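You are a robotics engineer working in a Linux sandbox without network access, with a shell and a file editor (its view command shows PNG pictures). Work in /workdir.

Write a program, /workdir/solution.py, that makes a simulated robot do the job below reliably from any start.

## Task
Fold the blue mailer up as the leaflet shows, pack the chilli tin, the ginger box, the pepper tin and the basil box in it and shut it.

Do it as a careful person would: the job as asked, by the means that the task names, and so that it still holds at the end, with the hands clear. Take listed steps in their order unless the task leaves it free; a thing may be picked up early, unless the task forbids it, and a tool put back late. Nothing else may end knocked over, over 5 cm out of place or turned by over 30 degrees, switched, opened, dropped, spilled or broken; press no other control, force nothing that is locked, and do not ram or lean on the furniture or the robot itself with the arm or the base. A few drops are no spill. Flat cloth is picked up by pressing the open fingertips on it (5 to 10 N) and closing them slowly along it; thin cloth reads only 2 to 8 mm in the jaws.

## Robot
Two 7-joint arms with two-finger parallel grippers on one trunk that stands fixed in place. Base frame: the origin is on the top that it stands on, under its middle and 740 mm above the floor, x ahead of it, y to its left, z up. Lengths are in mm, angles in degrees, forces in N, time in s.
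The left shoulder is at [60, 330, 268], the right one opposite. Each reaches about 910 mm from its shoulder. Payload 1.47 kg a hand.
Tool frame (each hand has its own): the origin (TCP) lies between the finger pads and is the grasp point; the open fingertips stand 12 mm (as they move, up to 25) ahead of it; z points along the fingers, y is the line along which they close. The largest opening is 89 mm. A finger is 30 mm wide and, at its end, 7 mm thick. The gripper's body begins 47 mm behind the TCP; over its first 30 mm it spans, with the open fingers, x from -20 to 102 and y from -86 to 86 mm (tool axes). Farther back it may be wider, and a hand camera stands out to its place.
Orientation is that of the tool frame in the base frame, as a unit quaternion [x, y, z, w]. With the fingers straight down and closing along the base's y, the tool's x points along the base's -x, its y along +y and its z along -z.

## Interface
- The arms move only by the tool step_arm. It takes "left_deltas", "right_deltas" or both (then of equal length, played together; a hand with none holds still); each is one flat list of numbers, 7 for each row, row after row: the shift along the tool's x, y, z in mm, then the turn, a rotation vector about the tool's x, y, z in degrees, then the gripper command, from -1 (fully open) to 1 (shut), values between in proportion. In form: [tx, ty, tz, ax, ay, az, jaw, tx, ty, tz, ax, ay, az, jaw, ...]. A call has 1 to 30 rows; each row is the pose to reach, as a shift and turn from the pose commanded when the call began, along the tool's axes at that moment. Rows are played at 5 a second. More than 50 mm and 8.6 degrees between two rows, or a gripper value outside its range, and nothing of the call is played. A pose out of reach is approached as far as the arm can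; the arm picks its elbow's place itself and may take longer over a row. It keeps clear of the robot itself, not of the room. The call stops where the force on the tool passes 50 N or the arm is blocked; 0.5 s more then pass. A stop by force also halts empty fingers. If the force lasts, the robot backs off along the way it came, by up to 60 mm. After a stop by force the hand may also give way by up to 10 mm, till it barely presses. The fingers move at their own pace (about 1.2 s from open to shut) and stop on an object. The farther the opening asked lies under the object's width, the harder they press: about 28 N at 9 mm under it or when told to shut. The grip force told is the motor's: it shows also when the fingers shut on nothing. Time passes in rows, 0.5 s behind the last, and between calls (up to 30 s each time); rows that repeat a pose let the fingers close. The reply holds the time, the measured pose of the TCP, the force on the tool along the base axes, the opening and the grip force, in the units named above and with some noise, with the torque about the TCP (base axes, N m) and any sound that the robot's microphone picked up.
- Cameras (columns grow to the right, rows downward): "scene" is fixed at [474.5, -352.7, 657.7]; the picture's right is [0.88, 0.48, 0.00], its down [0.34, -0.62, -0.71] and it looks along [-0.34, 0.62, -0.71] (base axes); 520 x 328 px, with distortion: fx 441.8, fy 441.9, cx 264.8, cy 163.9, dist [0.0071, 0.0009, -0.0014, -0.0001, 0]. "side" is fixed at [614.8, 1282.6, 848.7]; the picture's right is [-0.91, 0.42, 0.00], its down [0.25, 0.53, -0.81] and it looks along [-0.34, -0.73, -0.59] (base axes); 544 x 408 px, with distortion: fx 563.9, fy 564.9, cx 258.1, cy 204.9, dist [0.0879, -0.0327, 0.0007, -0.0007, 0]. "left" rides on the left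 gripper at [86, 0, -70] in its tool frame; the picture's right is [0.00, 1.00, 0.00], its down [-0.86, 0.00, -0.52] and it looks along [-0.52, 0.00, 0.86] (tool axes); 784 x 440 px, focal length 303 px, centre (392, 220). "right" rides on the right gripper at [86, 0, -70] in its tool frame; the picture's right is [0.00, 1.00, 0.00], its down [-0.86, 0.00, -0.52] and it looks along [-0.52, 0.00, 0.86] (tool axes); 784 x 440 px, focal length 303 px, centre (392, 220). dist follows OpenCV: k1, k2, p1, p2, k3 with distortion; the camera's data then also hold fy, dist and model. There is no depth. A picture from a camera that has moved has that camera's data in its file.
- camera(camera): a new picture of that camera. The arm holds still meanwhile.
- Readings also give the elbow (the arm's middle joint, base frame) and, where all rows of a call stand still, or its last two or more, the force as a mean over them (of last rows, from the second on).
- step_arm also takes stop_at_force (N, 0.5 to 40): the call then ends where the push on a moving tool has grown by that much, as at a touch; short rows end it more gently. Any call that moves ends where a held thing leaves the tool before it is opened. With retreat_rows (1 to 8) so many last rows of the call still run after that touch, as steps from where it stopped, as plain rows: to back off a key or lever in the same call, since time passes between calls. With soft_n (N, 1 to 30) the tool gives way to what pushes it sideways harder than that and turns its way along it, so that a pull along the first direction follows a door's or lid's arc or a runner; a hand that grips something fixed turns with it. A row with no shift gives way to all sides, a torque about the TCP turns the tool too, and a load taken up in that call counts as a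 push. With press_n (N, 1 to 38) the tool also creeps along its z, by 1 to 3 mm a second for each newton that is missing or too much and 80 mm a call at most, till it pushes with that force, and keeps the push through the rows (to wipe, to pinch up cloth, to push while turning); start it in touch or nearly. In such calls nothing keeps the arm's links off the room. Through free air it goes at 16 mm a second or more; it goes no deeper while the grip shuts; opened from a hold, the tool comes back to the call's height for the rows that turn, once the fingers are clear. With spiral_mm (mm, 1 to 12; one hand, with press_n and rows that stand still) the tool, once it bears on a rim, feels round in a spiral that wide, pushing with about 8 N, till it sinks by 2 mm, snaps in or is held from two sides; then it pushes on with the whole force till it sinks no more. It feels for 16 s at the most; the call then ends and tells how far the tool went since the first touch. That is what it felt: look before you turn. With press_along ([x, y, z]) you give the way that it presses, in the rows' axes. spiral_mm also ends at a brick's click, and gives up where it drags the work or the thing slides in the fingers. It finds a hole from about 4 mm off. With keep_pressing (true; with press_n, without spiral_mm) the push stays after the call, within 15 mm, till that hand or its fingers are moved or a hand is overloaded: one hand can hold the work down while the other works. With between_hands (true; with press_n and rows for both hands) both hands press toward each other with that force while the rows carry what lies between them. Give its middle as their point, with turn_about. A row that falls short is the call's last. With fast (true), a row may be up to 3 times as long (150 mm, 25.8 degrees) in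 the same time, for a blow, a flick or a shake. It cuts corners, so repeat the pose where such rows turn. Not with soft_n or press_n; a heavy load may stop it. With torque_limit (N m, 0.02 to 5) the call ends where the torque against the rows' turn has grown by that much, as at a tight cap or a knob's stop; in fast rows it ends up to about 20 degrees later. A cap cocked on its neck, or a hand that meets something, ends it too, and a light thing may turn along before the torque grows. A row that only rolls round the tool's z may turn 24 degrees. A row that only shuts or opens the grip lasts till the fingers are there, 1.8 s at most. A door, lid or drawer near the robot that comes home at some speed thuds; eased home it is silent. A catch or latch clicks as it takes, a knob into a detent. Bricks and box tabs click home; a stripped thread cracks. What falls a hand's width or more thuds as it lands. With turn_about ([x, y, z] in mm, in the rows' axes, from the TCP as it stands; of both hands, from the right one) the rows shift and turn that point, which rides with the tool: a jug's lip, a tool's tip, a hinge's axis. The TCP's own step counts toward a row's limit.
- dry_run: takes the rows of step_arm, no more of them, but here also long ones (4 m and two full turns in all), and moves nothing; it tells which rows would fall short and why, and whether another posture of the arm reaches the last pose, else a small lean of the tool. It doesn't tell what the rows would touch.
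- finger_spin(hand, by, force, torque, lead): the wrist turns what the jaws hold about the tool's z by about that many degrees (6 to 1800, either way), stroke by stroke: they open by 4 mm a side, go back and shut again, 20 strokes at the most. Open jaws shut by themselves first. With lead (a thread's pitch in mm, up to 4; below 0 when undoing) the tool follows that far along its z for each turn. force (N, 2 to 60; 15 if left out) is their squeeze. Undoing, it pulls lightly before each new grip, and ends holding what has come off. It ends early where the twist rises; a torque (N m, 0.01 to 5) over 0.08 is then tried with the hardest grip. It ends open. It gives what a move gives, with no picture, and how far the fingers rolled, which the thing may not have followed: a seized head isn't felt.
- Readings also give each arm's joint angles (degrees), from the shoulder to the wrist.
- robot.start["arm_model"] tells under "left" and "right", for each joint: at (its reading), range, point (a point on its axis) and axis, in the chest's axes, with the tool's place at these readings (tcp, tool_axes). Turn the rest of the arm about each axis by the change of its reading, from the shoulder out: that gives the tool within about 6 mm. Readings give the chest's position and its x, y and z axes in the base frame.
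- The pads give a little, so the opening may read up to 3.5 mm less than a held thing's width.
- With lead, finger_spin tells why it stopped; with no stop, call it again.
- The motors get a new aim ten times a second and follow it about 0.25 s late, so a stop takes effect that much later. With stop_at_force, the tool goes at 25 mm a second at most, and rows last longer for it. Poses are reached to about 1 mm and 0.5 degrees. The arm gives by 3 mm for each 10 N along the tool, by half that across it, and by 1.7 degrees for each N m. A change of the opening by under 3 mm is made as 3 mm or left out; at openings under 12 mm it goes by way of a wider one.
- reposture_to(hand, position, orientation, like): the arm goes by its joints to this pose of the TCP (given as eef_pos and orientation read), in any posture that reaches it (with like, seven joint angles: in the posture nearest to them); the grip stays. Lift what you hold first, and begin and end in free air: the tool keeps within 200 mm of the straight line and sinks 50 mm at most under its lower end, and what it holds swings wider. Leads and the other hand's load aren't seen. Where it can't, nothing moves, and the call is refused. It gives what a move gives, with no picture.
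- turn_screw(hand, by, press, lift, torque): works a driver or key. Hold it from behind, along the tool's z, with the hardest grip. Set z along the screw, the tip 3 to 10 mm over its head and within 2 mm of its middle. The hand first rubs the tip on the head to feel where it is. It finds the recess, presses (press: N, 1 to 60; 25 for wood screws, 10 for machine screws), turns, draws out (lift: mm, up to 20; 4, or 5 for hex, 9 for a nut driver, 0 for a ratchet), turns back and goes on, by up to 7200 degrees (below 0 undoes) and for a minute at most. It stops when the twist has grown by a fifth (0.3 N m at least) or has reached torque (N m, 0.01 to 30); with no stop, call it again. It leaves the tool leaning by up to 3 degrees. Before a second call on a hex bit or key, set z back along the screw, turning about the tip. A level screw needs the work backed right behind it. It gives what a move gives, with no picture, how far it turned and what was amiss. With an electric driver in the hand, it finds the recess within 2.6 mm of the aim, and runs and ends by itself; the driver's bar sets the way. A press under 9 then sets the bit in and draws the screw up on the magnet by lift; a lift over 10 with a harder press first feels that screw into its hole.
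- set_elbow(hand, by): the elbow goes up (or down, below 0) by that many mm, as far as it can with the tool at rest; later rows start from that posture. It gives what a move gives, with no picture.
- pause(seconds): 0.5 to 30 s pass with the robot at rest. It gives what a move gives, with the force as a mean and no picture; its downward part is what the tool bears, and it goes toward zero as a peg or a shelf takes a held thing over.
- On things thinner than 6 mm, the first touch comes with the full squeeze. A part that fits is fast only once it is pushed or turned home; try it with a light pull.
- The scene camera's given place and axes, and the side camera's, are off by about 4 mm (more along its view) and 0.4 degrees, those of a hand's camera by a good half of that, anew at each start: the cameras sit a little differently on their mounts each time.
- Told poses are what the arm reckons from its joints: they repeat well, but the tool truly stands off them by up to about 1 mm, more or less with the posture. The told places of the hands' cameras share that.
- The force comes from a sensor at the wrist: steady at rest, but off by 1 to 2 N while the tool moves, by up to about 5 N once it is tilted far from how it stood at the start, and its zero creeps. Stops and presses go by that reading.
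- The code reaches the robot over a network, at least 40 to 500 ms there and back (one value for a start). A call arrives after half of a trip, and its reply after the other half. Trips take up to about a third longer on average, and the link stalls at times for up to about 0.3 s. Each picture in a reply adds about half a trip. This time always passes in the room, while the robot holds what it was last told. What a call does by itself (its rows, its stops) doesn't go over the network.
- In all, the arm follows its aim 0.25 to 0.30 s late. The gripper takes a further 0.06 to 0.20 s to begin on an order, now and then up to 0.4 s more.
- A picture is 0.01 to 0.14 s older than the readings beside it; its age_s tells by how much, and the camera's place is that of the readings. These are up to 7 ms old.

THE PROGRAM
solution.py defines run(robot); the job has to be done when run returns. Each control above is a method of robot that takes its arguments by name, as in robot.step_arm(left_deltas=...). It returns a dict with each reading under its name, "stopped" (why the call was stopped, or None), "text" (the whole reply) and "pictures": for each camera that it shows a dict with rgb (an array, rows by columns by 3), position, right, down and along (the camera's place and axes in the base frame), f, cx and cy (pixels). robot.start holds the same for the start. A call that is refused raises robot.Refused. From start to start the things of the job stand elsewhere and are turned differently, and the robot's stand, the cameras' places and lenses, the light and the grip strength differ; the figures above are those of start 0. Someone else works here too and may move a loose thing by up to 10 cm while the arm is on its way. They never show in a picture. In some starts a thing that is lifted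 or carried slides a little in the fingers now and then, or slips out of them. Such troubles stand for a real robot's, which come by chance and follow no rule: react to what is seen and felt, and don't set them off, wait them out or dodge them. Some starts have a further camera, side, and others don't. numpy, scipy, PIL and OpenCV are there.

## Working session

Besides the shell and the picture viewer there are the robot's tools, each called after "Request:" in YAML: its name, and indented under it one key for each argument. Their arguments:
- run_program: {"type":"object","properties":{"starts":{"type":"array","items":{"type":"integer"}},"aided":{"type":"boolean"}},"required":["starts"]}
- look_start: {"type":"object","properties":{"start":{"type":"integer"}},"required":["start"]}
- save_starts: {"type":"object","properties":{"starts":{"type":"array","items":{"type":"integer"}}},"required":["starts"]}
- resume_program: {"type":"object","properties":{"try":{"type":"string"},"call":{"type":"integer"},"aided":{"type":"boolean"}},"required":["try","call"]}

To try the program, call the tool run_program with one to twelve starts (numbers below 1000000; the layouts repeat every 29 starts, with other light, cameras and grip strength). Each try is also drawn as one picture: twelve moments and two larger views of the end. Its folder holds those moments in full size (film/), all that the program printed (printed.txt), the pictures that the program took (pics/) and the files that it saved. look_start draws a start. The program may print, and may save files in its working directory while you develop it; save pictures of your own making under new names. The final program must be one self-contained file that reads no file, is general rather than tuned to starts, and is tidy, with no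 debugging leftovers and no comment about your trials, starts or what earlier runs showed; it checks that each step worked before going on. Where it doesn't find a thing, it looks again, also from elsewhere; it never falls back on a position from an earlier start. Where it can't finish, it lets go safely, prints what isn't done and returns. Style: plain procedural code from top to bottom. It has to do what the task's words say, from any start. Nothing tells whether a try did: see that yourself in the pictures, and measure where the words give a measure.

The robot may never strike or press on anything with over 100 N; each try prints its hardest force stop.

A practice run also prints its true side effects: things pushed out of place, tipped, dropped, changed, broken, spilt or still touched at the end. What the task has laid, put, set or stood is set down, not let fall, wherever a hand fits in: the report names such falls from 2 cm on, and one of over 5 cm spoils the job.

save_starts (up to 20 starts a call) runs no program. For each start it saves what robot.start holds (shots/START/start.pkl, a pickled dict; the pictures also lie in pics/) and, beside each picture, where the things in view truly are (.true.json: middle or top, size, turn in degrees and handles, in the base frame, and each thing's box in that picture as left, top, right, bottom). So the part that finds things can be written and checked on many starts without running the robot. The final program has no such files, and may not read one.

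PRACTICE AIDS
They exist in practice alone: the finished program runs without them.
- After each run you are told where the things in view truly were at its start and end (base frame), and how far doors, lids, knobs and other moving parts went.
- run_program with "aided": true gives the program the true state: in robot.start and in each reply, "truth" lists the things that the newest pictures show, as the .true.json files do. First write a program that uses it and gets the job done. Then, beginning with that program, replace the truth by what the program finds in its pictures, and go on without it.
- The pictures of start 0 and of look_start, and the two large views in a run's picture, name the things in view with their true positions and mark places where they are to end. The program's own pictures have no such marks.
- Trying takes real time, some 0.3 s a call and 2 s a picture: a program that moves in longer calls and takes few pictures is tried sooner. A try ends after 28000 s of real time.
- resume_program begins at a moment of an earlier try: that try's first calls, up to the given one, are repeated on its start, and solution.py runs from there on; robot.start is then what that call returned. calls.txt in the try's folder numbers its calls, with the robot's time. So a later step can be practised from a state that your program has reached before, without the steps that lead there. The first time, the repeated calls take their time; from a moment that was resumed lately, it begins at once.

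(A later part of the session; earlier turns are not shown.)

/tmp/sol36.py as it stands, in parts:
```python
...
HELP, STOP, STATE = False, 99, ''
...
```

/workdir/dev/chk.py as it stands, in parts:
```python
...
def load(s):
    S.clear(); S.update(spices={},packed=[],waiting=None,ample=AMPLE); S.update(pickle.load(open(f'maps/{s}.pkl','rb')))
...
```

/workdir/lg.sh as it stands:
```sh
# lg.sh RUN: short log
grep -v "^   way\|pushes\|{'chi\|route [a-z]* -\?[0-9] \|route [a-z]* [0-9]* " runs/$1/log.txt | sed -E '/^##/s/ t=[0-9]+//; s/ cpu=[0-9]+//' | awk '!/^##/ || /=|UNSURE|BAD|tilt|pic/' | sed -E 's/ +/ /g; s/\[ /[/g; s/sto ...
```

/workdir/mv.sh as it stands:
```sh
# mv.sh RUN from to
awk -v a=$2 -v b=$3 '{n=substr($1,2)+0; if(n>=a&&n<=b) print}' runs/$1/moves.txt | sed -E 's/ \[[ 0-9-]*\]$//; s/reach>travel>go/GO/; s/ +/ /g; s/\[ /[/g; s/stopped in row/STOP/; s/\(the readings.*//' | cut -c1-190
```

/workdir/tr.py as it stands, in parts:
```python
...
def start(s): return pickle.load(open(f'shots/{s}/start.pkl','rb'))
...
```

Request:
run_program:
  starts: [1,3,4,6,7,8]
  aided: true

```text
start 1: the program ran to its end; ended at 804 s after 539 calls; force stops 2, the hardest at 54 N; side effects: parcel left side is still touched; picture: runs/066_start1/film.png
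truly, at the start (base frame, mm): blue mailer middle [277.0, 184.0, 2.0], turned 96.0 degrees; chilli tin middle [239.0, 548.0, 15.0], turned 109.0 degrees; blue mailer inside top [273.0, 184.0, 3.0], turned 96.0 degrees; ginger box middle [164.0, 522.0, 15.0], turned 109.0 degrees; pepper tin middle [88.0, 496.0, 15.0], turned 109.0 degrees; basil box middle [12.0, 471.0, 15.0], turned 109.0 degrees; blue mailer left front ear middle [382.0, 68.0, 2.0], turned to -0.0 degrees (shut 90.0, open 0.0); blue mailer left wall top middle [296.0, 16.0, 2.0], turned to 0.0 degrees (shut 90.0, open 0.0); blue mailer left outer wall middle [292.0, 50.0, 2.0], turned to 0.0 degrees (shut 90.0, open 0.0); blue mailer left inner wall middle [299.0, -19.0, 2.0], turned to 0.0 degrees (shut 90.0, open 0.0); blue mailer front wall middle [369.0, 194.0, 2.0], turned to 0.0 degrees (shut 90.0, open 0.0); blue mailer left back ear middle [200.0, 48.0, 2.0], turned to 0.0 degrees (shut 90.0, open 0.0); green napkin middle [203.0, 836.0, 18.0], its own corners [[233.0, 820.0, 1.0], [243.0, 941.0, 10.0], [107.0, 831.0, 51.0], [133.0, 759.0, 1.0]], 30% lying open; blue checked towel middle [-76.0, 843.0, 16.0], its own corners [[58.0, 832.0, 1.0], [13.0, 906.0, 5.0], [-216.0, 831.0, 3.0], [-114.0, 706.0, 1.0]], 30% lying open; blue mailer right front ear middle [355.0, 321.0, 2.0], turned to -0.0 degrees (shut 90.0, open 0.0); blue mailer back wall middle [185.0, 174.0, 2.0], turned to -0.0 degrees (shut 90.0, open 0.0)
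truly, at the end (base frame, mm): blue mailer middle [117.0, 151.0, 2.0], turned -115.0 degrees; blue mailer inside top [120.0, 149.0, 3.0], turned -115.0 degrees; pepper tin middle [59.0, 112.0, 14.0], turned -115.0 degrees; basil box middle [12.0, 471.0, 15.0], turned 109.0 degrees; blue mailer left lid wing middle [190.0, 243.0, 115.0], turned to -1.2 degrees (shut 90.0, open 0.0); blue mailer lid middle [141.0, 139.0, 114.0], turned to 33.0 degrees (shut 90.0, open 0.0); blue mailer left wall top middle [159.0, 241.0, 64.0], turned to 92.6 degrees (shut 90.0, open 0.0); blue mailer back wall middle [172.0, 125.0, 33.0], turned to 90.8 degrees (shut 90.0, open 0.0); blue mailer tuck flap middle [97.0, 160.0, 187.0], turned to 1.5 degrees (shut 90.0, open 0.0); blue mailer left outer wall middle [161.0, 244.0, 33.0], turned to 89.6 degrees (shut 90.0, open 0.0); blue mailer right lid wing middle [92.0, 35.0, 115.0], turned to -1.1 degrees (shut 90.0, open 0.0); blue mailer right outer wall middle [73.0, 57.0, 33.0], turned to 89.6 degrees (shut 90.0, open 0.0); blue mailer right inner wall middle [76.0, 63.0, 33.0], turned to 87.8 degrees (shut 90.0, open 0.0); blue mailer front wall middle [61.0, 177.0, 33.0], turned to 89.8 degrees (shut 90.0, open 0.0)
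truly, parts that move: blue mailer left front ear turns from 90 (shut) to 0 (open) degrees: -0 at the start, -19.3 to 149.8 on the way, 89.5 at the end; blue mailer left wall top turns from 90 (shut) to 0 (open) degrees: 0 at the start, 0 to 92.9 on the way, 92.6 at the end; blue mailer left outer wall turns from 90 (shut) to 0 (open) degrees: 0 at the start, -0.4 to 90.4 on the way, 89.6 at the end; blue mailer left inner wall turns from 90 (shut) to 0 (open) degrees: 0 at the start, 0 to 111.2 on the way, 86.7 at the end; blue mailer front wall turns from 90 (shut) to 0 (open) degrees: 0 at the start, -0.1 to 143.5 on the way, 89.8 at the end; blue mailer left back ear turns from 90 (shut) to 0 (open) degrees: 0 at the start, -1 to 143.3 on the way, 89.5 at the end; blue mailer right front ear turns from 90 (shut) to 0 (open) degrees: -0 at the start, -19.3 to 149.4 on the way, 89.5 at the end; blue mailer back wall turns from 90 (shut) to 0 (open) degrees: -0 at the start, -0 to 92.2 on the way, 90.8 at the end

start 3: the program ran to its end; ended at 659 s after 390 calls; force stops 0; side effects: none; picture: runs/066_start3/film.png
truly, at the start (base frame, mm): blue mailer middle [258.0, 160.0, 2.0], turned 91.0 degrees; chilli tin middle [232.0, 535.0, 15.0], turned 63.0 degrees; blue mailer inside top [254.0, 160.0, 3.0], turned 91.0 degrees; ginger box middle [161.0, 572.0, 15.0], turned 63.0 degrees; pepper tin middle [89.0, 608.0, 15.0], turned 63.0 degrees; basil box middle [18.0, 644.0, 15.0], turned 63.0 degrees; blue mailer left front ear middle [351.0, 33.0, 2.0], turned to -0.0 degrees (shut 90.0, open 0.0); green napkin middle [203.0, 836.0, 18.0], its own corners [[233.0, 820.0, 1.0], [243.0, 941.0, 10.0], [107.0, 831.0, 51.0], [133.0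, 759.0, 1.0]], 30% lying open; white parts tray middle [125.0, 590.0, 6.0], turned 63.0 degrees; blue checked towel middle [-76.0, 843.0, 16.0], its own corners [[58.0, 832.0, 1.0], [13.0, 906.0, 5.0], [-216.0, 831.0, 3.0], [-114.0, 706.0, 1.0]], 30% lying open; blue mailer front wall middle [351.0, 161.0, 2.0], turned to 0.0 degrees (shut 90.0, open 0.0); blue mailer left outer wall middle [260.0, 25.0, 2.0], turned to 0.0 degrees (shut 90.0, open 0.0); blue mailer left wall top middle [260.0, -10.0, 2.0], turned to 0.0 degrees (shut 90.0, open 0.0); blue mailer left inner wall middle [260.0, -44.0, 2.0], turned to 0.0 degrees (shut 90.0, open 0.0); blue mailer left back ear middle [168.0, 31.0, 2.0], turned to 0.0 degrees (shut 90.0, open 0.0); blue mailer right front ear middle [349.0, 288.0, 2.0], turned to -0.0 degrees (shut 90.0, open 0.0)
truly, at the end (base frame, mm): blue mailer middle [269.0, -53.0, 2.0], turned -147.0 degrees; chilli tin middle [232.0, 535.0, 15.0], turned 63.0 degrees; blue mailer inside top [271.0, -56.0, 3.0], turned -147.0 degrees; ginger box middle [161.0, 572.0, 15.0], turned 63.0 degrees; pepper tin middle [89.0, 608.0, 15.0], turned 63.0 degrees; basil box middle [18.0, 644.0, 15.0], turned 63.0 degrees; blue mailer right inner wall middle [139.0, -138.0, 82.0], turned to 15.8 degrees (shut 90.0, open 0.0); blue mailer right lid wing middle [223.0, -194.0, 122.0], turned to 0.1 degrees (shut 90.0, open 0.0); blue mailer right wall top middle [144.0, -135.0, 49.0], turned to 23.4 degrees (shut 90.0, open 0.0); blue mailer right front ear middle [161.0, -76.0, 36.0], turned to 84.5 degrees (shut 90.0, open 0.0); blue mailer right outer wall middle [163.0, -122.0, 24.0], turned to 44.0 degrees (shut 90.0, open 0.0); blue mailer right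 back ear middle [205.0, -145.0, 37.0], turned to 81.7 degrees (shut 90.0, open 0.0); blue mailer left front ear middle [332.0, 37.0, 36.0], turned to 84.6 degrees (shut 90.0, open 0.0); blue mailer left lid wing middle [416.0, -67.0, 121.0], turned to -0.5 degrees (shut 90.0, open 0.0); blue mailer left back ear middle [380.0, -31.0, 37.0], turned to 79.5 degrees (shut 90.0, open 0.0); blue mailer tuck flap middle [332.0, -149.0, 205.0], turned to 1.1 degrees (shut 90.0, open 0.0)
truly, parts that move: blue mailer left front ear turns from 90 (shut) to 0 (open) degrees: -0 at the start, -13.3 to 150.3 on the way, 84.6 at the end; blue mailer front wall turns from 90 (shut) to 0 (open) degrees: 0 at the start, 0 to 141.2 on the way, 92.2 at the end; blue mailer left outer wall turns from 90 (shut) to 0 (open) degrees: 0 at the start, -0.1 to 0.6 on the way, 0.2 at the end; blue mailer left wall top turns from 90 (shut) to 0 (open) degrees: 0 at the start, 0 to 0 on the way, -0 at the end; blue mailer left inner wall turns from 90 (shut) to 0 (open) degrees: 0 at the start, 0 to 0 on the way, -0 at the end; blue mailer left back ear turns from 90 (shut) to 0 (open) degrees: 0 at the start, -1 to 142 on the way, 79.5 at the end; blue mailer right front ear turns from 90 (shut) to 0 (open) degrees: -0 at the start, -13.3 to 147.2 on the way, 84.5 at the end; blue mailer right outer wall turns from 90 (shut) to 0 (open) degrees: 0 at the start, -0.2 to 90.4 on the way, 44 at the end

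start 4: the program ran to its end; ended at 212 s after 115 calls; force stops 4, the hardest at 50 N; side effects: parcel is still touched; picture: runs/066_start4/film.png
truly, at the start (base frame, mm): blue mailer middle [200.0, 175.0, 2.0], turned 76.0 degrees; chilli tin middle [85.0, 550.0, 15.0], turned -73.0 degrees; blue mailer inside top [196.0, 176.0, 3.0], turned 76.0 degrees; ginger box middle [162.0, 573.0, 15.0], turned -73.0 degrees; pepper tin middle [239.0, 596.0, 15.0], turned -73.0 degrees; basil box middle [315.0, 619.0, 15.0], turned -73.0 degrees; blue mailer front wall middle [290.0, 153.0, 2.0], turned to 0.0 degrees (shut 90.0, open 0.0); blue mailer left front ear middle [259.0, 29.0, 2.0], turned to -0.0 degrees (shut 90.0, open 0.0); green napkin middle [203.0, 836.0, 18.0], its own corners [[233.0, 820.0, 1.0], [243.0, 941.0, 10.0], [107.0, 831.0, 51.0], [133.0, 759.0, 1.0]], 30% lying open; blue checked towel middle [-76.0, 843.0, 16.0], its own corners [[58.0, 832.0, 1.0], [13.0, 906.0, 5.0], [-216.0, 831.0, 3.0], [-114.0, 706.0, 1.0]], 30% lying open; white parts tray middle [200.0, 585.0, 6.0], turned -73.0 degrees; blue mailer right front ear middle [319.0, 277.0, 2.0], turned to -0.0 degrees (shut 90.0, open 0.0); blue mailer left outer wall middle [168.0, 44.0, 2.0], turned to 0.0 degrees (shut 90.0, open 0.0); blue mailer left wall top middle [160.0, 10.0, 2.0], turned to 0.0 degrees (shut 90.0, open 0.0); blue mailer left inner wall middle [152.0, -24.0, 2.0], turned to 0.0 degrees (shut 90.0, open 0.0); blue mailer right outer wall middle [232.0, 306.0, 2.0], turned to 0.0 degrees (shut 90.0, open 0.0)
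truly, at the end (base frame, mm): blue mailer middle [183.0, 190.0, 2.0], turned 79.0 degrees; chilli tin middle [85.0, 550.0, 15.0], turned -73.0 degrees; blue mailer inside top [180.0, 191.0, 3.0], turned 79.0 degrees; ginger box middle [162.0, 573.0, 15.0], turned -73.0 degrees; pepper tin middle [239.0, 596.0, 15.0], turned -73.0 degrees; basil box middle [315.0, 619.0, 15.0], turned -73.0 degrees; blue mailer front wall middle [274.0, 172.0, 2.0], turned to 1.2 degrees (shut 90.0, open 0.0); blue mailer back wall middle [92.0, 208.0, 2.0], turned to 0.1 degrees (shut 90.0, open 0.0); blue mailer left back ear middle [69.0, 82.0, 2.0], turned to 0.1 degrees (shut 90.0, open 0.0); blue mailer left outer wall middle [158.0, 57.0, 2.0], turned to 0.1 degrees (shut 90.0, open 0.0); blue mailer right front ear middle [298.0, 298.0, 2.0], turned to -0.0 degrees (shut 90.0, open 0.0); blue mailer left wall top middle [151.0, 23.0, 2.0], turned to -0.0 degrees (shut 90.0, open 0.0); blue mailer lid middle [2.0, 225.0, 2.0], turned to -0.1 degrees (shut 90.0, open 0.0); blue mailer left front ear middle [249.0, 47.0, 2.0], turned to 0.0 degrees (shut 90.0, open 0.0); blue mailer left lid wing middle [-21.0, 112.0, 2.0], turned to 0.0 degrees (shut 90.0, open 0.0); blue mailer left inner wall middle [145.0, -11.0, 2.0], turned to -0.0 degrees (shut 90.0, open 0.0)
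truly, parts that move: blue mailer front wall turns from 90 (shut) to 0 (open) degrees: 0 at the start, 0 to 1.2 on the way, 1.2 at the end; blue mailer left front ear turns from 90 (shut) to 0 (open) degrees: -0 at the start, -0 to -0 on the way, 0 at the end; blue mailer right front ear turns from 90 (shut) to 0 (open) degrees: -0 at the start, -0 to -0 on the way, -0 at the end; blue mailer left outer wall turns from 90 (shut) to 0 (open) degrees: 0 at the start, 0 to 0.1 on the way, 0.1 at the end; blue mailer left wall top turns from 90 (shut) to 0 (open) degrees: 0 at the start, 0 to 0 on the way, -0 at the end; blue mailer left inner wall turns from 90 (shut) to 0 (open) degrees: 0 at the start, 0 to 0 on the way, -0 at the end; blue mailer right outer wall turns from 90 (shut) to 0 (open) degrees: 0 at the start, 0 to 0.3 on the way, 0.3 at the end; blue mailer right wall top turns from 90 (shut) to 0 (open) degrees: 0 at the start, 0 to 0 on the way, -0 at the end

start 6: the program ran to its end; ended at 849 s after 519 calls; force stops 3, the hardest at 53 N; side effects: parcel front is still touched; parcel left dust is still touched; picture: runs/066_start6/film.png
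truly, at the start (base frame, mm): blue mailer middle [177.0, 145.0, 2.0], turned 53.0 degrees; chilli tin middle [53.0, 531.0, 15.0], turned -97.0 degrees; blue mailer inside top [174.0, 147.0, 3.0], turned 53.0 degrees; ginger box middle [133.0, 521.0, 15.0], turned -97.0 degrees; pepper tin middle [212.0, 511.0, 15.0], turned -97.0 degrees; basil box middle [292.0, 501.0, 15.0], turned -97.0 degrees; green napkin middle [153.0, 786.0, 18.0], its own corners [[183.0, 770.0, 1.0], [193.0, 891.0, 10.0], [57.0, 781.0, 51.0], [83.0, 709.0, 1.0]], 30% lying open; blue checked towel middle [-126.0, 793.0, 16.0], its own corners [[8.0, 782.0, 1.0], [-37.0, 856.0, 5.0], [-266.0, 781.0, 3.0], [-164.0, 656.0, 1.0]], 30% lying open; blue mailer front wall middle [251.0, 89.0, 2.0], turned to 0.0 degrees (shut 90.0, open 0.0); blue mailer right front ear middle [327.0, 191.0, 2.0], turned to -0.0 degrees (shut 90.0, open 0.0); white parts tray middle [172.0, 516.0, 6.0], turned -97.0 degrees; blue mailer right outer wall middle [258.0, 253.0, 2.0], turned to 0.0 degrees (shut 90.0, open 0.0); blue mailer left front ear middle [173.0, -12.0, 2.0], turned to -0.0 degrees (shut 90.0, open 0.0); blue mailer right wall top middle [280.0, 280.0, 2.0], turned to 0.0 degrees (shut 90.0, open 0.0); blue mailer right inner wall middle [300.0, 308.0, 2.0], turned to 0.0 degrees (shut 90.0, open 0.0); blue mailer left outer wall middle [95.0, 37.0, 2.0], turned to 0.0 degrees (shut 90.0, open 0.0)
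truly, at the end (base frame, mm): blue mailer middle [256.0, -49.0, 2.0], turned 97.0 degrees; chilli tin middle [53.0, 531.0, 15.0], turned -97.0 degrees; blue mailer inside top [252.0, -49.0, 3.0], turned 97.0 degrees; ginger box middle [133.0, 521.0, 15.0], turned -97.0 degrees; pepper tin middle [212.0, 511.0, 15.0], turned -97.0 degrees; basil box middle [292.0, 501.0, 15.0], turned -97.0 degrees; blue mailer left lid wing middle [204.0, -172.0, 125.0], turned to 0.0 degrees (shut 90.0, open 0.0); blue mailer right wall top middle [243.0, 51.0, 64.0], turned to 91.8 degrees (shut 90.0, open 0.0); blue mailer right inner wall middle [244.0, 47.0, 33.0], turned to 87.5 degrees (shut 90.0, open 0.0); blue mailer right outer wall middle [243.0, 54.0, 33.0], turned to 89.6 degrees (shut 90.0, open 0.0); blue mailer front wall middle [317.0, -41.0, 33.0], turned to 90.0 degrees (shut 90.0, open 0.0); blue mailer left back ear middle [234.0, -158.0, 33.0], turned to 77.1 degrees (shut 90.0, open 0.0); blue mailer lid middle [190.0, -57.0, 124.0], turned to -1.2 degrees (shut 90.0, open 0.0); blue mailer left front ear middle [302.0, -146.0, 32.0], turned to 84.5 degrees (shut 90.0, open 0.0); blue mailer left outer wall middle [273.0, -183.0, 2.0], turned to 0.2 degrees (shut 90.0, open 0.0); blue mailer back wall middle [194.0, -57.0, 33.0], turned to 88.3 degrees (shut 90.0, open 0.0)
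truly, parts that move: blue mailer front wall turns from 90 (shut) to 0 (open) degrees: 0 at the start, -0.2 to 141.6 on the way, 90 at the end; blue mailer right front ear turns from 90 (shut) to 0 (open) degrees: -0 at the start, -13.9 to 150.6 on the way, 89.5 at the end; blue mailer right outer wall turns from 90 (shut) to 0 (open) degrees: 0 at the start, -0.9 to 90.4 on the way, 89.6 at the end; blue mailer left front ear turns from 90 (shut) to 0 (open) degrees: -0 at the start, -13.9 to 151.7 on the way, 84.5 at the end; blue mailer right wall top turns from 90 (shut) to 0 (open) degrees: 0 at the start, -0.3 to 93.2 on the way, 91.8 at the end; blue mailer right inner wall turns from 90 (shut) to 0 (open) degrees: 0 at the start, 0 to 110.6 on the way, 87.5 at the end; blue mailer left outer wall turns from 90 (shut) to 0 (open) degrees: 0 at the start, 0 to 1 on the way, 0.2 at the end; blue mailer left inner wall turns from 90 (shut) to 0 (open) degrees: 0 at the start, 0 to 0 on the way, -0 at the end

start 7: the program ran to its end; ended at 1048 s after 640 calls; force stops 0; side effects: none; picture: runs/066_start7/film.png
truly, at the start (base frame, mm): blue mailer middle [311.0, 229.0, 2.0], turned 95.0 degrees; chilli tin middle [60.0, 570.0, 15.0], turned -91.0 degrees; blue mailer inside top [307.0, 229.0, 3.0], turned 95.0 degrees; ginger box middle [140.0, 569.0, 15.0], turned -91.0 degrees; pepper tin middle [220.0, 568.0, 15.0], turned -91.0 degrees; basil box middle [300.0, 568.0, 15.0], turned -91.0 degrees; blue checked towel middle [-26.0, 893.0, 16.0], its own corners [[108.0, 882.0, 1.0], [63.0, 956.0, 5.0], [-166.0, 881.0, 3.0], [-64.0, 756.0, 1.0]], 30% lying open; blue mailer left front ear middle [414.0, 110.0, 2.0],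 turned to -0.0 degrees (shut 90.0, open 0.0); white parts tray middle [180.0, 569.0, 6.0], turned -91.0 degrees; blue mailer left wall top middle [326.0, 60.0, 2.0], turned to 0.0 degrees (shut 90.0, open 0.0); blue mailer left inner wall middle [329.0, 26.0, 2.0], turned to 0.0 degrees (shut 90.0, open 0.0); blue mailer left outer wall middle [323.0, 95.0, 2.0], turned to 0.0 degrees (shut 90.0, open 0.0); green napkin middle [253.0, 886.0, 18.0], its own corners [[283.0, 870.0, 1.0], [293.0, 991.0, 10.0], [157.0, 881.0, 51.0], [183.0, 809.0, 1.0]], 30% lying open; blue mailer left back ear middle [231.0, 94.0, 2.0], turned to 0.0 degrees (shut 90.0, open 0.0); blue mailer front wall middle [404.0, 237.0, 2.0], turned to 0.0 degrees (shut 90.0, open 0.0); blue mailer back wall middle [219.0, 221.0, 2.0], turned to -0.0 degrees (shut 90.0, open 0.0)
truly, at the end (base frame, mm): blue mailer back wall middle [346.0, -28.0, 33.0], turned to 91.0 degrees (shut 90.0, open 0.0); blue mailer left wall top middle [442.0, 38.0, 65.0], turned to 80.7 degrees (shut 90.0, open 0.0); blue mailer lid middle [342.0, 33.0, 62.0], turned to 91.2 degrees (shut 90.0, open 0.0); blue mailer front wall middle [339.0, 95.0, 33.0], turned to 89.3 degrees (shut 90.0, open 0.0); blue mailer tuck flap middle [339.0, 92.0, 32.0], turned to 88.4 degrees (shut 90.0, open 0.0); blue mailer left front ear middle [441.0, 73.0, 32.0], turned to 89.5 degrees (shut 90.0, open 0.0); blue mailer left lid wing middle [435.0, 38.0, 39.0], turned to 89.1 degrees (shut 90.0, open 0.0); blue mailer left inner wall middle [439.0, 38.0, 35.0], turned to 98.6 degrees (shut 90.0, open 0.0); blue mailer left outer wall middle [446.0, 39.0, 33.0], turned to 89.6 degrees (shut 90.0, open 0.0); blue mailer right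 wall top middle [242.0, 28.0, 65.0], turned to 87.2 degrees (shut 90.0, open 0.0); blue mailer right lid wing middle [250.0, 28.0, 39.0], turned to 89.1 degrees (shut 90.0, open 0.0); blue mailer right inner wall middle [246.0, 28.0, 34.0], turned to 92.1 degrees (shut 90.0, open 0.0); blue mailer right outer wall middle [239.0, 28.0, 33.0], turned to 89.6 degrees (shut 90.0, open 0.0)
truly, parts that move: blue mailer left front ear turns from 90 (shut) to 0 (open) degrees: -0 at the start, -13.1 to 151 on the way, 89.5 at the end; blue mailer left wall top turns from 90 (shut) to 0 (open) degrees: 0 at the start, -0.2 to 80.7 on the way, 80.7 at the end; blue mailer left inner wall turns from 90 (shut) to 0 (open) degrees: 0 at the start, 0 to 108.2 on the way, 98.6 at the end; blue mailer left outer wall turns from 90 (shut) to 0 (open) degrees: 0 at the start, -0.7 to 90.4 on the way, 89.6 at the end; blue mailer left back ear turns from 90 (shut) to 0 (open) degrees: 0 at the start, -4.2 to 142.8 on the way, 89.6 at the end; blue mailer front wall turns from 90 (shut) to 0 (open) degrees: 0 at the start, 0 to 141.1 on the way, 89.3 at the end; blue mailer back wall turns from 90 (shut) to 0 (open) degrees: -0 at the start, -0 to 92.2 on the way, 91 at the end; blue mailer left lid wing turns from 90 (shut) to 0 (open) degrees: 0 at the start, 0 to 147.9 on the way, 89.1 at the end

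start 8: the program ran to its end; ended at 1095 s after 762 calls; force stops 1, the hardest at 50 N; side effects: none; picture: runs/066_start8/film.png
truly, at the start (base frame, mm): blue mailer middle [214.0, 189.0, 2.0], turned 81.0 degrees; chilli tin middle [326.0, 564.0, 15.0], turned 79.0 degrees; blue mailer inside top [210.0, 190.0, 3.0], turned 81.0 degrees; ginger box middle [248.0, 580.0, 15.0], turned 79.0 degrees; pepper tin middle [169.0, 595.0, 15.0], turned 79.0 degrees; basil box middle [91.0, 611.0, 15.0], turned 79.0 degrees; blue mailer left front ear middle [283.0, 49.0, 2.0], turned to -0.0 degrees (shut 90.0, open 0.0); blue mailer front wall middle [305.0, 174.0, 2.0], turned to 0.0 degrees (shut 90.0, open 0.0); green napkin middle [203.0, 836.0, 18.0], its own corners [[233.0, 820.0, 1.0], [243.0, 941.0, 10.0], [107.0, 831.0, 51.0], [133.0, 759.0, 1.0]], 30% lying open; blue checked towel middle [-77.0, 843.0, 16.0], its own corners [[58.0, 832.0, 1.0], [13.0, 906.0, 5.0], [-216.0, 831.0, 3.0], [-114.0, 706.0, 1.0]], 30% lying open; blue mailer left outer wall middle [192.0, 56.0, 2.0], turned to 0.0 degrees (shut 90.0, open 0.0); blue mailer left wall top middle [186.0, 22.0, 2.0], turned to 0.0 degrees (shut 90.0, open 0.0); blue mailer right front ear middle [325.0, 300.0, 2.0], turned to -0.0 degrees (shut 90.0, open 0.0); blue mailer left inner wall middle [180.0, -12.0, 2.0], turned to 0.0 degrees (shut 90.0, open 0.0); white parts tray middle [208.0, 588.0, 6.0], turned 79.0 degrees; blue mailer right outer wall middle [236.0, 323.0, 2.0], turned to 0.0 degrees (shut 90.0, open 0.0)
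truly, at the end (base frame, mm): blue mailer back wall middle [251.0, 3.0, 33.0], turned to 90.8 degrees (shut 90.0, open 0.0); blue mailer left wall top middle [307.0, 106.0, 65.0], turned to 83.1 degrees (shut 90.0, open 0.0); blue mailer left outer wall middle [310.0, 108.0, 33.0], turned to 89.6 degrees (shut 90.0, open 0.0); blue mailer left lid wing middle [301.0, 101.0, 39.0], turned to 89.1 degrees (shut 90.0, open 0.0); blue mailer left inner wall middle [304.0, 104.0, 34.0], turned to 96.2 degrees (shut 90.0, open 0.0); blue mailer lid middle [221.0, 56.0, 62.0], turned to 91.4 degrees (shut 90.0, open 0.0); blue mailer right wall top middle [133.0, 7.0, 65.0], turned to 85.7 degrees (shut 90.0, open 0.0); blue mailer right inner wall middle [137.0, 9.0, 34.0], turned to 93.6 degrees (shut 90.0, open 0.0); blue mailer right outer wall middle [130.0, 5.0, 33.0], turned to 89.6 degrees (shut 90.0, open 0.0); blue mailer tuck flap middle [191.0, 107.0, 32.0], turned to 88.1 degrees (shut 90.0, open 0.0); blue mailer front wall middle [190.0, 110.0, 33.0], turned to 89.7 degrees (shut 90.0, open 0.0)
truly, parts that move: blue mailer left front ear turns from 90 (shut) to 0 (open) degrees: -0 at the start, -14.3 to 149.5 on the way, 89.5 at the end; blue mailer front wall turns from 90 (shut) to 0 (open) degrees: 0 at the start, 0 to 141.7 on the way, 89.7 at the end; blue mailer left outer wall turns from 90 (shut) to 0 (open) degrees: 0 at the start, -0.2 to 90.4 on the way, 89.6 at the end; blue mailer left wall top turns from 90 (shut) to 0 (open) degrees: 0 at the start, 0 to 83.1 on the way, 83.1 at the end; blue mailer right front ear turns from 90 (shut) to 0 (open) degrees: -0 at the start, -14.3 to 152.7 on the way, 89.5 at the end; blue mailer left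 inner wall turns from 90 (shut) to 0 (open) degrees: 0 at the start, 0 to 109.4 on the way, 96.2 at the end; blue mailer right outer wall turns from 90 (shut) to 0 (open) degrees: 0 at the start, 0 to 90.4 on the way, 89.6 at the end; blue mailer right wall top turns from 90 (shut) to 0 (open) degrees: 0 at the start, -0.2 to 86.4 on the way, 85.7 at the end
```

```bash
cd /workdir; cat > tr.sh <<'E'
# trouble lines of runs
for d in runs/$1*; do r=$(basename $d); echo "=== $r"; sh lg.sh $r 400 | grep -v "^PEEK\|^   plan\|^   pick\|^   in fin\|click\|^   ahead\|^   route" | awk '/^==/{last=$0; next} /^##/ && !/UNSURE|BAD|tilt/{next} {if(last){print last; last=""} print}' | sed -E 's/; the commanded.*//; s/oF [^]]*\]//' | cut -c1-${2:-150} | head -${3:-30}; done
E
sh tr.sh 066
```

```text
=== 066_start1
== 34 t=39 raise_front 
 plan 23 left (([-45, 44, 28.]), 0) [3]
 #58 t=94 r press_down>bear_down tip [-43.2 42.4 2.6] F [-0.9 0.7 1.5]  op 0.0 g23 STOP 3 (right hand): the force on the tool passed its limit at 50 N
raise front: STOP 3 (right hand): the force on the tool passed its limit at 50 N 
== 63 t=102 raise_front 1
 plan 23 left (([-45, 44, 28.]), 0) [3]
== 95 t=148 crease_back 
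 plan 24 left (([70, 103, 28.]), 180) [1]
== 134 t=211 raise_front 
 plan 13 left (([45, 44, 28.]), 0) [1]
== 154 t=240 raise_back 
 plan 22 left (([214, 0, 28.]), 0) [0]
== 173 t=268 fold_ears -1
 plan 23 right (([72, -61.5, 55. ]), 0) [0 2]
== 233 t=348 raise_strip -1
 plan 26 right (([72, -61.5, 55. ]), 0) [1]
== 248 t=377 fold_ears 1
 plan 17 left (([-72, -61.5, 55. ]), 180) [0 2]
== 293 t=444 roll_first_wall -1
 plan 24 right (([102, 3.1, 79.5]), 0) [3 0]
== 355 t=507 raise_strip 1
 plan 16 left (([-72, -61.5, 55. ]), 180) [0]
== 385 t=549 roll_second_wall 1
 plan 20 left (([-72, -61.5, 55. ]), 180) [0]
== 400 t=571 pack chilli tin
 pick rooms 18 -167
 plan 47 left None [0]
 in fingers [-0.8 0.9 -1.8] 0.74
== 429 t=613 pack ginger box
 pick rooms 14 -132
=== 066_start3
== 34 t=45 raise_front 
 plan 11 left (([-45, 44, 28.]), 0) [3]
== 63 t=123 crease_back 
 plan 13 left (([71.8, 105.8, 31. ]), 15) [0]
crease back: the back wall has stayed flat
== 122 t=234 crease_back 1
 plan 37 right (([-64, 102, 31.]), 135) [6]
== 153 t=274 raise_front 
 plan 26 right (([-45, 44, 28.]), 0) [3]
== 174 t=310 raise_back 
 plan 21 left (([214, 0, 28.]), 0) [0]
== 195 t=349 fold_ears 1
 plan 18 right (([-72, -61.5, 55. ]), 180) [0 2]
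== 236 t=414 raise_strip 1
 plan 23 right (([-72, -61.5, 55. ]), 180) [0]
== 252 t=450 fold_ears -1
 plan 20 left (([72, -61.5, 55. ]), 0) [0 0]
== 294 t=529 roll_first_wall 1
 plan 15 right (([-102, 3.1, 79.5]), 180) [1 0]
 #330 t=576 r roll_in>reach>travel>go tip [180.8 -18.5 147.2] F [0.1 0.3 0.3]  op 54.5 STOP 10 (right hand): the arm was blocked (upper arm on somethi
 #331 t=578 r roll_in>reach>travel>go tip [182.6 -17.2 148.5] F [0.2 0.3 0.4]  op 54.5 STOP 3 (right hand): the arm was blocked (upper arm on somethin
 #332 t=580 r roll_in>reach>travel>go tip [181.3 -18.7 148.1] F [0.2 0.7 0.5]  op 54.5 STOP 4 (right hand): the arm was blocked (upper arm on somethin
roll first wall: STOP 4 (right hand): the arm was blocked (upper arm on something outside)
 #336 t=586 r watch>go tip [174.1 -29. 192.6] F [0.1 0.9 -0.1]  op 54.5 STOP 2 (right hand): the arm was blocked (upper arm on something outside) 
 #337 t=588 r watch>go tip [172.9 -30.3 211.1] F [-0.2 0.5 0.6]  op 54.5 STOP 2 (right hand): the arm was blocked (upper arm on something outside) 
 #338 t=590 r watch>go tip [172.9 -30.4 212.5] F [-0.2 0.4 0.4]  op 54.5 STOP 3 (right hand): the arm was blocked (upper arm on something outside) 
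roll first wall: STOP 3 (right hand): the arm was blocked (upper arm on something outside)
== 343 t=598 roll_first_wall 2 1
 plan 15 right (([-102, 3.1, 79.5]), 180) [1 0]
 #382 t=646 r roll_in>reach>travel>go tip [181. -17.2 148.3] F [0.1 0.5 0.4]  op 54.5 STOP 10 (right hand): the arm was blocked 
=== 066_start4
== 34 t=46 raise_front 
 plan 18 left (([-45, 44, 28.]), 0) [3]
 #48 t=99 l lift_edge tip [29.2 -136.1 1.7] F [-0.1 -0. 0. ]  op 0.0 g22 STOP 4 (right hand): the force on the tool passed its limit at 50 N 
raise front: STOP 4 (right hand): the force on the tool passed its limit at 50 N 
== 55 t=110 raise_front 1
 plan 18 left (([-45, 44, 28.]), 0) [3]
 #71 t=137 l lift_edge tip [28.3 -137.4 1.6] F [0.4 0.5 -0.2]  op 0.0 g21 STOP 4 (right hand): the force on the tool passed its limit at 50 N 
raise front: STOP 4 (right hand): the force on the tool passed its limit at 50 N 
== 77 t=147 raise_front 2
 plan 17 left (([-45, 44, 28.]), 0) [3]
 #93 t=173 l lift_edge tip [28.3 -138.1 1.5] F [-0.2 0.1 -0.5]  op 0.0 g22 STOP 4 (right hand): the force on the tool passed its limit at 50 N 
raise front: STOP 4 (right hand): the force on the tool passed its limit at 50 N 
== 99 t=184 raise_front 3
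 plan 17 left (([-45, 44, 28.]), 0) [3]
 #115 t=211 l lift_edge tip [29.7 -134.8 2.4] F [-0.5 -0. 0. ]  op 0.0 g22 STOP 6 (right hand): the force on the tool passed its limit at 50 N 
raise front: STOP 6 (right hand): the force on the tool passed its limit at 50 N 
FAILED raise front
end 115 211.4 52
=== 066_start6
== 33 t=41 raise_front 
 plan 9 left (([-45, 44, 28.]), 0) [3]
== 77 t=135 crease_back 
 refused right it found no way there; nothing moved [562.4 68.9 27.1 0. -0. 171.9] [78.6, -0.2, 6.0, 106.1, 0.0, 73.9, 25.2]
crease back: the right arm fell short
 refused left it found no way there; nothing moved [470. 60. -47.9 0. -0. 13.8] [8.9, -17.8, -19.4, 135.3, -6.6, 61.8, 30.6]
crease back: the left arm fell short
== 88 t=173 crease_back 2
## 92 see6 [-1.2 1. -0.3] s2.2 292/424 UNSURE front=80/78
## 98 see7 [-0.9 1.2 -0.4] s2.1 279/377 UNSURE front=79/78
 plan 35 right (([-30, 99.5, 31. ]), 90) [4]
== 137 t=276 raise_front 
 plan 13 right (([0, 44, 28.]), 0) [1]
== 166 t=320 raise_back 
 plan 27 left (([214, 0, 28.]), 0) [5]
== 189 t=363 fold_ears 1
 plan 15 right (([-72, -61.5, 55. ]), 180) [0 0]
== 250 t=455 raise_strip 1
 plan 22 left (([-72, -61.5, 55. ]), 180) [0]
== 292 t=524 fold_ears -1
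 plan 16 left (([72, -61.5, 55. ]), 0) [0 0]
== 334 t=600 roll_first_wall 1
 plan 22 left (([-102, 3.1, 79.5]), 180) [1 0]
## 372 see38 [-4.6 -1.5 1.7] s0.8 265/344 BAD back=97 rbe=80/88
== 434 t=728 roll_first_wall 1 1
 plan 23 left (([-102, 3.1, 79.5]), 180) [1 0]
 #457 t=759 r reach>travel>go tip [-101.3 16.7 113.6] F [-0.7 0.1 1.8]  op 19.4 STOP 5 (right hand): the force on the tool passed its limit at 50 N 
roll first wall: STOP 5 (right hand): the force on the tool passed its limit at 50 N 
== 465 t=772 roll_first_wall 2 1
 plan 22 left (([-102, 3.1, 79.5]), 180) [1 0]
=== 066_start7
== 0 survey 
 #9 t=11 r look_round>swing tip [345.7 -105.5 331.6] F [-0.1 0.1 -0.2]  op 0.0 g23 stopped (right hand): the arm was blocked (forearm on something out
 #10 t=13 r look_round tip [336.3 -120.8 326. ] F [-0.2 0.1 0. ]  op 0.0 g22 STOP 2 (right hand): the arm was blocked (forearm on something outside) 
 #11 t=15 r look_round tip [326.1 -143.2 320.4] F [0.3 -0.1 -0.1]  op 0.0 g22 STOP 2 (right hand): the arm was blocked (forearm on something outside) 
 #12 t=17 r look_round tip [317.5 -159. 318.2] F [0.2 -0.1 0.1]  op 0.0 g22 STOP 3 (right hand): the arm was blocked 
survey: STOP 3 (right hand): the arm was blocked
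== 42 t=54 raise_front 
 plan 19 right (([-45, 44, 28.]), 0) [3]
== 87 t=158 crease_back 
 plan 30 right (([64, 102, 31.]), 45) [0]
== 124 t=216 raise_front 
 plan 27 right (([-45, 44, 28.]), 0) [3]
== 145 t=247 raise_back 
 plan 26 left (([-214, 0, 28.]), 180) [5]
== 166 t=288 fold_ears 1
 plan 22 right (([-72, -61.5, 55. ]), 180) [0 2]
== 226 t=385 raise_strip 1
 plan 26 right (([-72, -61.5, 55. ]), 180) [0]
== 242 t=420 fold_ears -1
 plan 25 right (([72, -61.5, 55. ]), 0) [0 2]
== 285 t=499 roll_first_wall 1
 plan 30 left (([-102, 3.1, 79.5]), 180) [1 0]
== 340 t=572 raise_strip -1
 #341 t=580 r prepare>carry>make_way>watch>go tip [-243.2 54.5 191. ] F [-0.4 -0.2 0.4]  op 20.0 STOP 7 (right hand): the arm was blocked (forearm on 
 plan 29 right (([72, -61.5, 55. ]), 0) [1]
== 376 t=628 roll_second_wall -1
 plan 35 right (([72, -61.5, 55. ]), 0) [0]
== 390 t=653 pack chilli tin
 pick rooms 9 -194
 plan 47 left None [0]
=== 066_start8
== 33 t=37 raise_front 
 plan 17 left (([-45, 44, 28.]), 0) [3]
 #47 t=88 l lift_edge tip [29.7 -136.3 2.8] F [0.4 0.2 -0.4]  op 0.0 g21 STOP 4 (right hand): the force on the tool passed its limit at 50 N 
raise front: STOP 4 (right hand): the force on the tool passed its limit at 50 N 
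== 54 t=98 raise_front 1
 plan 17 left (([-45, 44, 28.]), 0) [3]
== 86 t=144 crease_back 
 plan 43 right (([-30, 99.5, 31. ]), 90) [6]
== 121 t=211 raise_front 
 plan 20 right (([-45, 44, 28.]), 0) [3]
== 142 t=243 raise_back 
 plan 24 left (([214, 0, 28.]), 0) [4]
== 163 t=277 fold_ears 1
 plan 17 right (([-72, -61.5, 55. ]), 180) [0 2]
== 221 t=354 raise_strip 1
 plan 21 right (([-72, -61.5, 55. ]), 180) [0]
== 237 t=386 fold_ears -1
 plan 21 right (([72, -61.5, 55. ]), 0) [0 2]
== 280 t=455 roll_first_wall 1
 plan 29 left (([-102, 3.1, 79.5]), 180) [2 0]
== 352 t=530 raise_strip -1
 plan 27 right (([72, -61.5, 55. ]), 0) [1]
== 382 t=572 roll_second_wall -1
 plan 30 right (([72, -61.5, 55. ]), 0) [0]
== 395 t=593 pack chilli tin
 pick rooms 9 -224
 plan 25 left None [0]
 in fingers [-0.1 0.6 -0.6] 0.78
== 423 t=632 pack ginger box
 pick rooms -5 -224
```

```bash
cd /workdir && cat > tr.sh <<'E'
# tr.sh RUN [first call] [lines]: trouble lines of runs
for d in runs/$1*; do r=$(basename $d); echo "=== $r"; sh lg.sh $r 400 | awk -v n=${2:-0} '/^==/&&$2>=n{on=1} on' | grep -v "^PEEK\|^ plan\|^ pick\|^ in fin\|click'\|^ ahead\|^ route\|: STOP" | awk '/^==/{last=$0; next} /^##/ && !/UNSURE|BAD|tilt/{next} {if(last){print last; last=""} print}' | sed -E 's/; the commanded.*//; s/oF [^]]*\]//; s/the force on the tool passed its limit/LIMIT/; s/the arm was //; s/ op 0.0 g[0-9]+//; s/reach>travel>go/GO/; s/ hand\):/)/; s/ on something outside//' | awk '{k=$3 $4 ($0~/blocked/)} !(k==p && /blocked/){print} {p=k}' | cut -c1-160 | head -${3:-24}; done
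E
sh tr.sh 066_start1 400; sh tr.sh 066_start6 330; sh tr.sh 066_start7 380; sh tr.sh 066_start8 380
```

```text
=== 066_start1
== 478 t=683 pack basil box
 refused right it found no way there; nothing moved [551.6 94. -187.9 0. -0.1 104.1] [12.0, -47.8, 0.0, 136.2, 0.2, 91.5, 34.6]
pack: the right arm fell short
 refused left it found no way there; nothing moved [470. 12. -47.9 0. -0. 52. ] [23.7, -51.5, 0.3, 158.4, 0.1, 73.0, 111.1]
 #486 t=699 l watch>go tip [505.4 21.6 194.9] F [0.3 -0.5 0.3]  STOP 6 (left) blocked (arm near the other arm) 
== 489 t=705 pack 1 basil box
 refused right it found no way there; nothing moved [551.6 114. -187.9 0. -0.1 104.1] [21.2, -47.6, -0.9, 135.9, -0.5, 91.6, 52.0]
 #523 t=768 r pick>travel>go tip [178.3 -178. 121.1] F [-0. 0.9 2.1]  op 88.9 STOP 14 (right) LIMIT at 54 N 
== 528 t=778 pack 2 basil box
## 532 see46 [149.2 -120.7 -46.7] s47.3 3/617 UNSURE BAD front=90/90 back=93/91/33 rfe=82 rbe=90 rw=-4/-1 ro=91/90 rt=90 ri=90/88 lfe=90/90 lbe=90 lo=88/90 lt=8
pack: the arms have no room at the mailer
== 535 t=803 pack 3 basil box
## 539 see47 [-3.1 0.9 -0.3] s1.3 483/530 BAD front=94/90 back=86/91 lid=37/33 flap=6/2 rfe=87 rbe=92 ro=82/90 rt=90 ri=90/88 lfe=90 lbe=90 lo=87/90 lt=86/93 li
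pack: the arms have no room at the mailer
FAILED pack
end 539 803.0 137
=== 066_start6
== 334 t=600 roll_first_wall 1
## 372 see38 [-4.6 -1.5 1.7] s0.8 265/344 BAD back=97 rbe=80/88
roll first wall: the tabs of the right wall have not clicked home
== 434 t=728 roll_first_wall 1 1
 #457 t=759 r GO tip [-101.3 16.7 113.6] F [-0.7 0.1 1.8]  op 19.4 STOP 5 (right) LIMIT at 50 N 
== 465 t=772 roll_first_wall 2 1
 #488 t=804 r GO tip [-99. 11. 109.8] F [-0.8 0.3 -0.7]  op 20.9 STOP 5 (right) LIMIT at 53 N 
== 496 t=816 roll_first_wall 3 1
 #519 t=849 r GO tip [-101.7 16.1 110.8] F [-0.6 -0.1 2.1]  op 20.2 STOP 5 (right) LIMIT at 50 N 
FAILED roll first wall
end 519 849.1 184
=== 066_start7
== 536 t=873 fold_wing -1
 #544 t=890 r pinch_flap>GO>swing tip [16.4 309. 319.8] F [0.2 0.7 -0.1]  op 41.9 stopped (right) blocked (forearm) 
 #545 t=893 r pinch_flap>GO tip [26.9 296.7 316.9] F [0. 0.5 -0.1]  op 49.9 STOP 5 (right) blocked (forearm) 
== 618 t=1002 shut_lid 
end 640 1046.5 96
=== 066_start8
== 616 t=882 shut_lid 
## 638 see56 [0.2 -1. 0.1] s1.7 273/314 BAD lid=-4/91
shut lid: the lid has not stayed shut
== 640 t=923 shut_lid 1
## 644 see57 [0.2 -0.9 0.2] s1.8 279/318 BAD front=90/90 back=92/91 lid=-6/91 flap=90/88 rfe=90 rbe=90 rw=89 ro=91/90 rt=86/86 ri=90/93 lfe=90 lbe=90 lw=89/89 l
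## 679 see61 s1.7 268/315 BAD/91
shut lid: the lid has not stayed shut
== 681 t=982 shut_lid 2
## 685 see62 s1.7 283/320 BAD front=90/90 back=92/91 lid=-6/91 flap=90/88 rfe=90 rbe=90 rw=89 ro=91/90 rt=85/86 ri=90/94 lfe=90 lbe=90 lw=89/89 lo=91/90 lt=88/8
## 721 see66 [0.3 -0.7 0.1] s1.6 284/325 BAD lid=-7/91
shut lid: the lid has not stayed shut
== 723 t=1040 shut_lid 3
## 727 see67 s1.7 293/328 BAD front=91/90 back=92/91 lid=-7/91 flap=90 rfe=90 rbe=90 rw=89 ro=91/90 rt=82/86 ri=90/94 lfe=90 lbe=90 lw=89/89 lo=90/90 lt=88/83 l
## 762 see71 s1.7 278/322 BAD lid=-4/91
shut lid: the lid has not stayed shut
FAILED shut lid
end 762 1093.9 133
```

```bash
cd /workdir && sh mv.sh 066_start4 40 49; sh mv.sh 066_start1 55 58; sh mv.sh 066_start8 41 47;  sh mv.sh 066_start8 62 72; grep "^  #4[5-8] " runs/066_start4/moves.txt | sed 's/.*\[/[/'
```

```text
 #43 t=88 r press_down>GO tip [-44.6 44.2 28.2] F [-0.5 0.2 0.3] oF [-0.1 0.8 -0.1] op 0.0 g20 
 #44 t=91 r press_down tip [-44.3 44.1 1.9] F [-7.1 0.2 16.8] oF [0.1 0.3 -0.1] op 0.0 g22 
 #45 t=92 r press_down>bear_down tip [-43.3 44.1 1.9] F [-12.5 -0.1 27.9] oF [0. 0.3 -0.1] op 0.0 g22 
 #46 t=95 l lift_edge>touch_table>GO tip [27.8 -144.8 21. ] F [-0.2 0.1 -0.4] oF [-12.3 -0.2 27.9] op 0.0 g22 
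 #47 t=97 l lift_edge>touch_table tip [27.5 -145.5 -1.1] F [-0.2 0. 0.5] oF [-11.7 -0.1 27.5] op 0.0 g22 STOP 9 (left hand): force 
 #48 t=99 l lift_edge tip [29.2 -136.1 1.7] F [-0.1 -0. 0. ] oF [0.3 1. 0.3] op 0.0 g22 STOP 4 (right hand): the force on the tool passed its limit at 50 N 
 #49 t=100 l rise tip [29. -136.5 145.6] F [-0.1 0.1 0.5] oF [0. 0.3 0.7] op 0.0 g22 
 #56 t=91 r press_down>GO tip [-45.1 43.4 27.9] F [-0.6 -0.3 -0.4] oF [-0.1 0. -0.2] op 0.0 g21 
 #57 t=92 r press_down tip [-43.8 42.5 2.3] F [-5.7 2.6 16. ] oF [-0. -0.1 -0.2] op 0.0 g22 
 #58 t=94 r press_down>bear_down tip [-43.2 42.4 2.6] F [-0.9 0.7 1.5] oF [0.1 -0. -0.1] op 0.0 g23 STOP 3 (right hand): the force on the tool passed its limit at 50 N 
 #42 t=79 r press_down>GO tip [-45.2 44.3 27.8] F [0.3 -0.1 0.1] oF [-0.1 0.4 0. ] op 0.0 g21 
 #43 t=81 r press_down tip [-43.9 44.3 2.2] F [-6.7 1.4 17. ] oF [0. 0.3 0. ] op 0.0 g20 
 #44 t=83 r press_down>bear_down tip [-43. 44.1 2.1] F [-11.3 0.8 27.4] oF [0. 0.3 0.2] op 0.0 g20 
 #45 t=85 l lift_edge>touch_table>GO tip [27.8 -145. 21.3] F [0. 0.6 0.4] oF [-10.7 1. 27. ] op 0.0 g21 
 #46 t=87 l lift_edge>touch_table tip [27.8 -145.2 -0.5] F [0.6 -0.1 0.3] oF [-10.3 0.7 26.7] op 0.0 g21 STOP 8 (left hand): force 
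 #47 t=88 l lift_edge tip [29.7 -136.3 2.8] F [0.4 0.2 -0.4] oF [0.6 -0. 0.5] op 0.0 g21 STOP 4 (right hand): the force on the tool passed its limit at 50 N 
 #65 t=110 r press_down>GO tip [-44.6 44. 28.2] F [0.1 -0.3 0.1] oF [-0. 0.1 0.1] op 0.0 g22 
 #66 t=112 r press_down tip [-43.9 43.6 2.1] F [-6.5 -0.4 16.5] oF [-0. 0.1 0.1] op 0.0 g20 
 #67 t=114 r press_down>bear_down tip [-42.8 43.4 2. ] F [-10.6 -0.5 26.8] oF [0. 0. 0.2] op 0.0 g20 
 #68 t=116 l lift_edge>touch_table>GO tip [27.5 -145.1 21.1] F [0.1 0.1 0.3] oF [-10.1 -0.6 26.4] op 0.0 g21 
 #69 t=118 l lift_edge>touch_table tip [28. -145.1 -0.3] F [0.2 -0.2 0.6] oF [-10. -0.4 26.5] op 0.0 g21 STOP 8 (left hand): force 
 #70 t=124 l lift_edge tip [28.1 -119.3 42.1] F [4.1 -9.9 3.5] oF [-8.1 2.9 26.9] op 0.0 g20 
 #72 t=128 l lift_edge tip [28.6 -143.2 37.6] F [-0.2 0.2 0. ] oF [-7.7 3. 26.8] op 0.0 g21 
[ 76  21   3 125  -2  32   4]
[  9  -4  20 157   3  26  13]
[  8   0  20 157   0  21  16]
[  9  -2  20 160   1  20  15]
```

```bash
cd /workdir && python - <<'E'
import pickle,glob,numpy as np
for s in list(range(12)):
    d=pickle.load(open(f'shots/{s}/start.pkl','rb')); print(s,np.int32(d['pictures']['scene']['position']),end='; ')
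E
echo; grep -h blocked runs/066_start[37]/moves.txt | sed -E 's/ F \[.*blocked//' | cut -c1-170 | awk 'NR%3==1'; grep "shut_lid" runs/066_start7/moves.txt | tail -8 | head -4 | cut -c1-150; cat sv.py | head -12
```

```text
0 [ 474 -352  657]; 1 [ 867 1224  878]; 2 [-106   46  794]; 3 [719 887 658]; 4 [-108   48  791]; 5 [ 673 -188  776]; 6 [ 409 -433  685]; 7 [649 996 633]; 8 [668 669 836]; 9 [-113   39  784]; 10 [ 593 -358  676]; 11 [ 846 -257  729]; 
  #330 t=576 r roll_in>reach>travel>go tip [180.8 -18.5 147.2] (upper arm on something outside)  [ 86 -34   4 156 -10  77 -11]
  #336 t=586 r watch>go tip [174.1 -29.  192.6] (upper arm on something outside)  [ 85 -35   5 149  -9  84 -14]
  #382 t=646 r roll_in>reach>travel>go tip [181.  -17.2 148.3]  [ 87 -34   3 156 -10  77 -11]
  #388 t=655 r watch>go tip [196.1   0.1 152.5] (upper arm on something outside)  [ 88 -37   3 158 -10  82 -15]
  #9 t=11 r look_round>swing tip [ 345.7 -105.5  331.6] (forearm on something outside)  [  31  -22    5  117    1   84 -134]
  #12 t=17 r look_round tip [ 317.5 -159.   318.2]  [  15  -34   13  127    7   85 -142]
  #545 t=893 r pinch_flap>reach>travel>go tip [ 26.9 296.7 316.9] (forearm on something outside)  [  6 -37   5 131   3  85  64]
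"""sv.py RUN i: draw a recorded see"""
exec(open('dev/chk.py').read())
R=Run(sys.argv[1]); e,V,P,A=R.at(int(sys.argv[2])); p,a,sure=measure(V,S['place'],e['expected'])
print(p,P,sure,DBG['q'],{short(n):(round(a[n]),A.get(n)) for n in PANELS if abs(a[n])>3 or abs(A.get(n,0))>3})
if len(sys.argv)>3: p,a=P,dict(a,**A)
montage([draw(v,p,a,scale=2) for v in V],2,(700,420))
```

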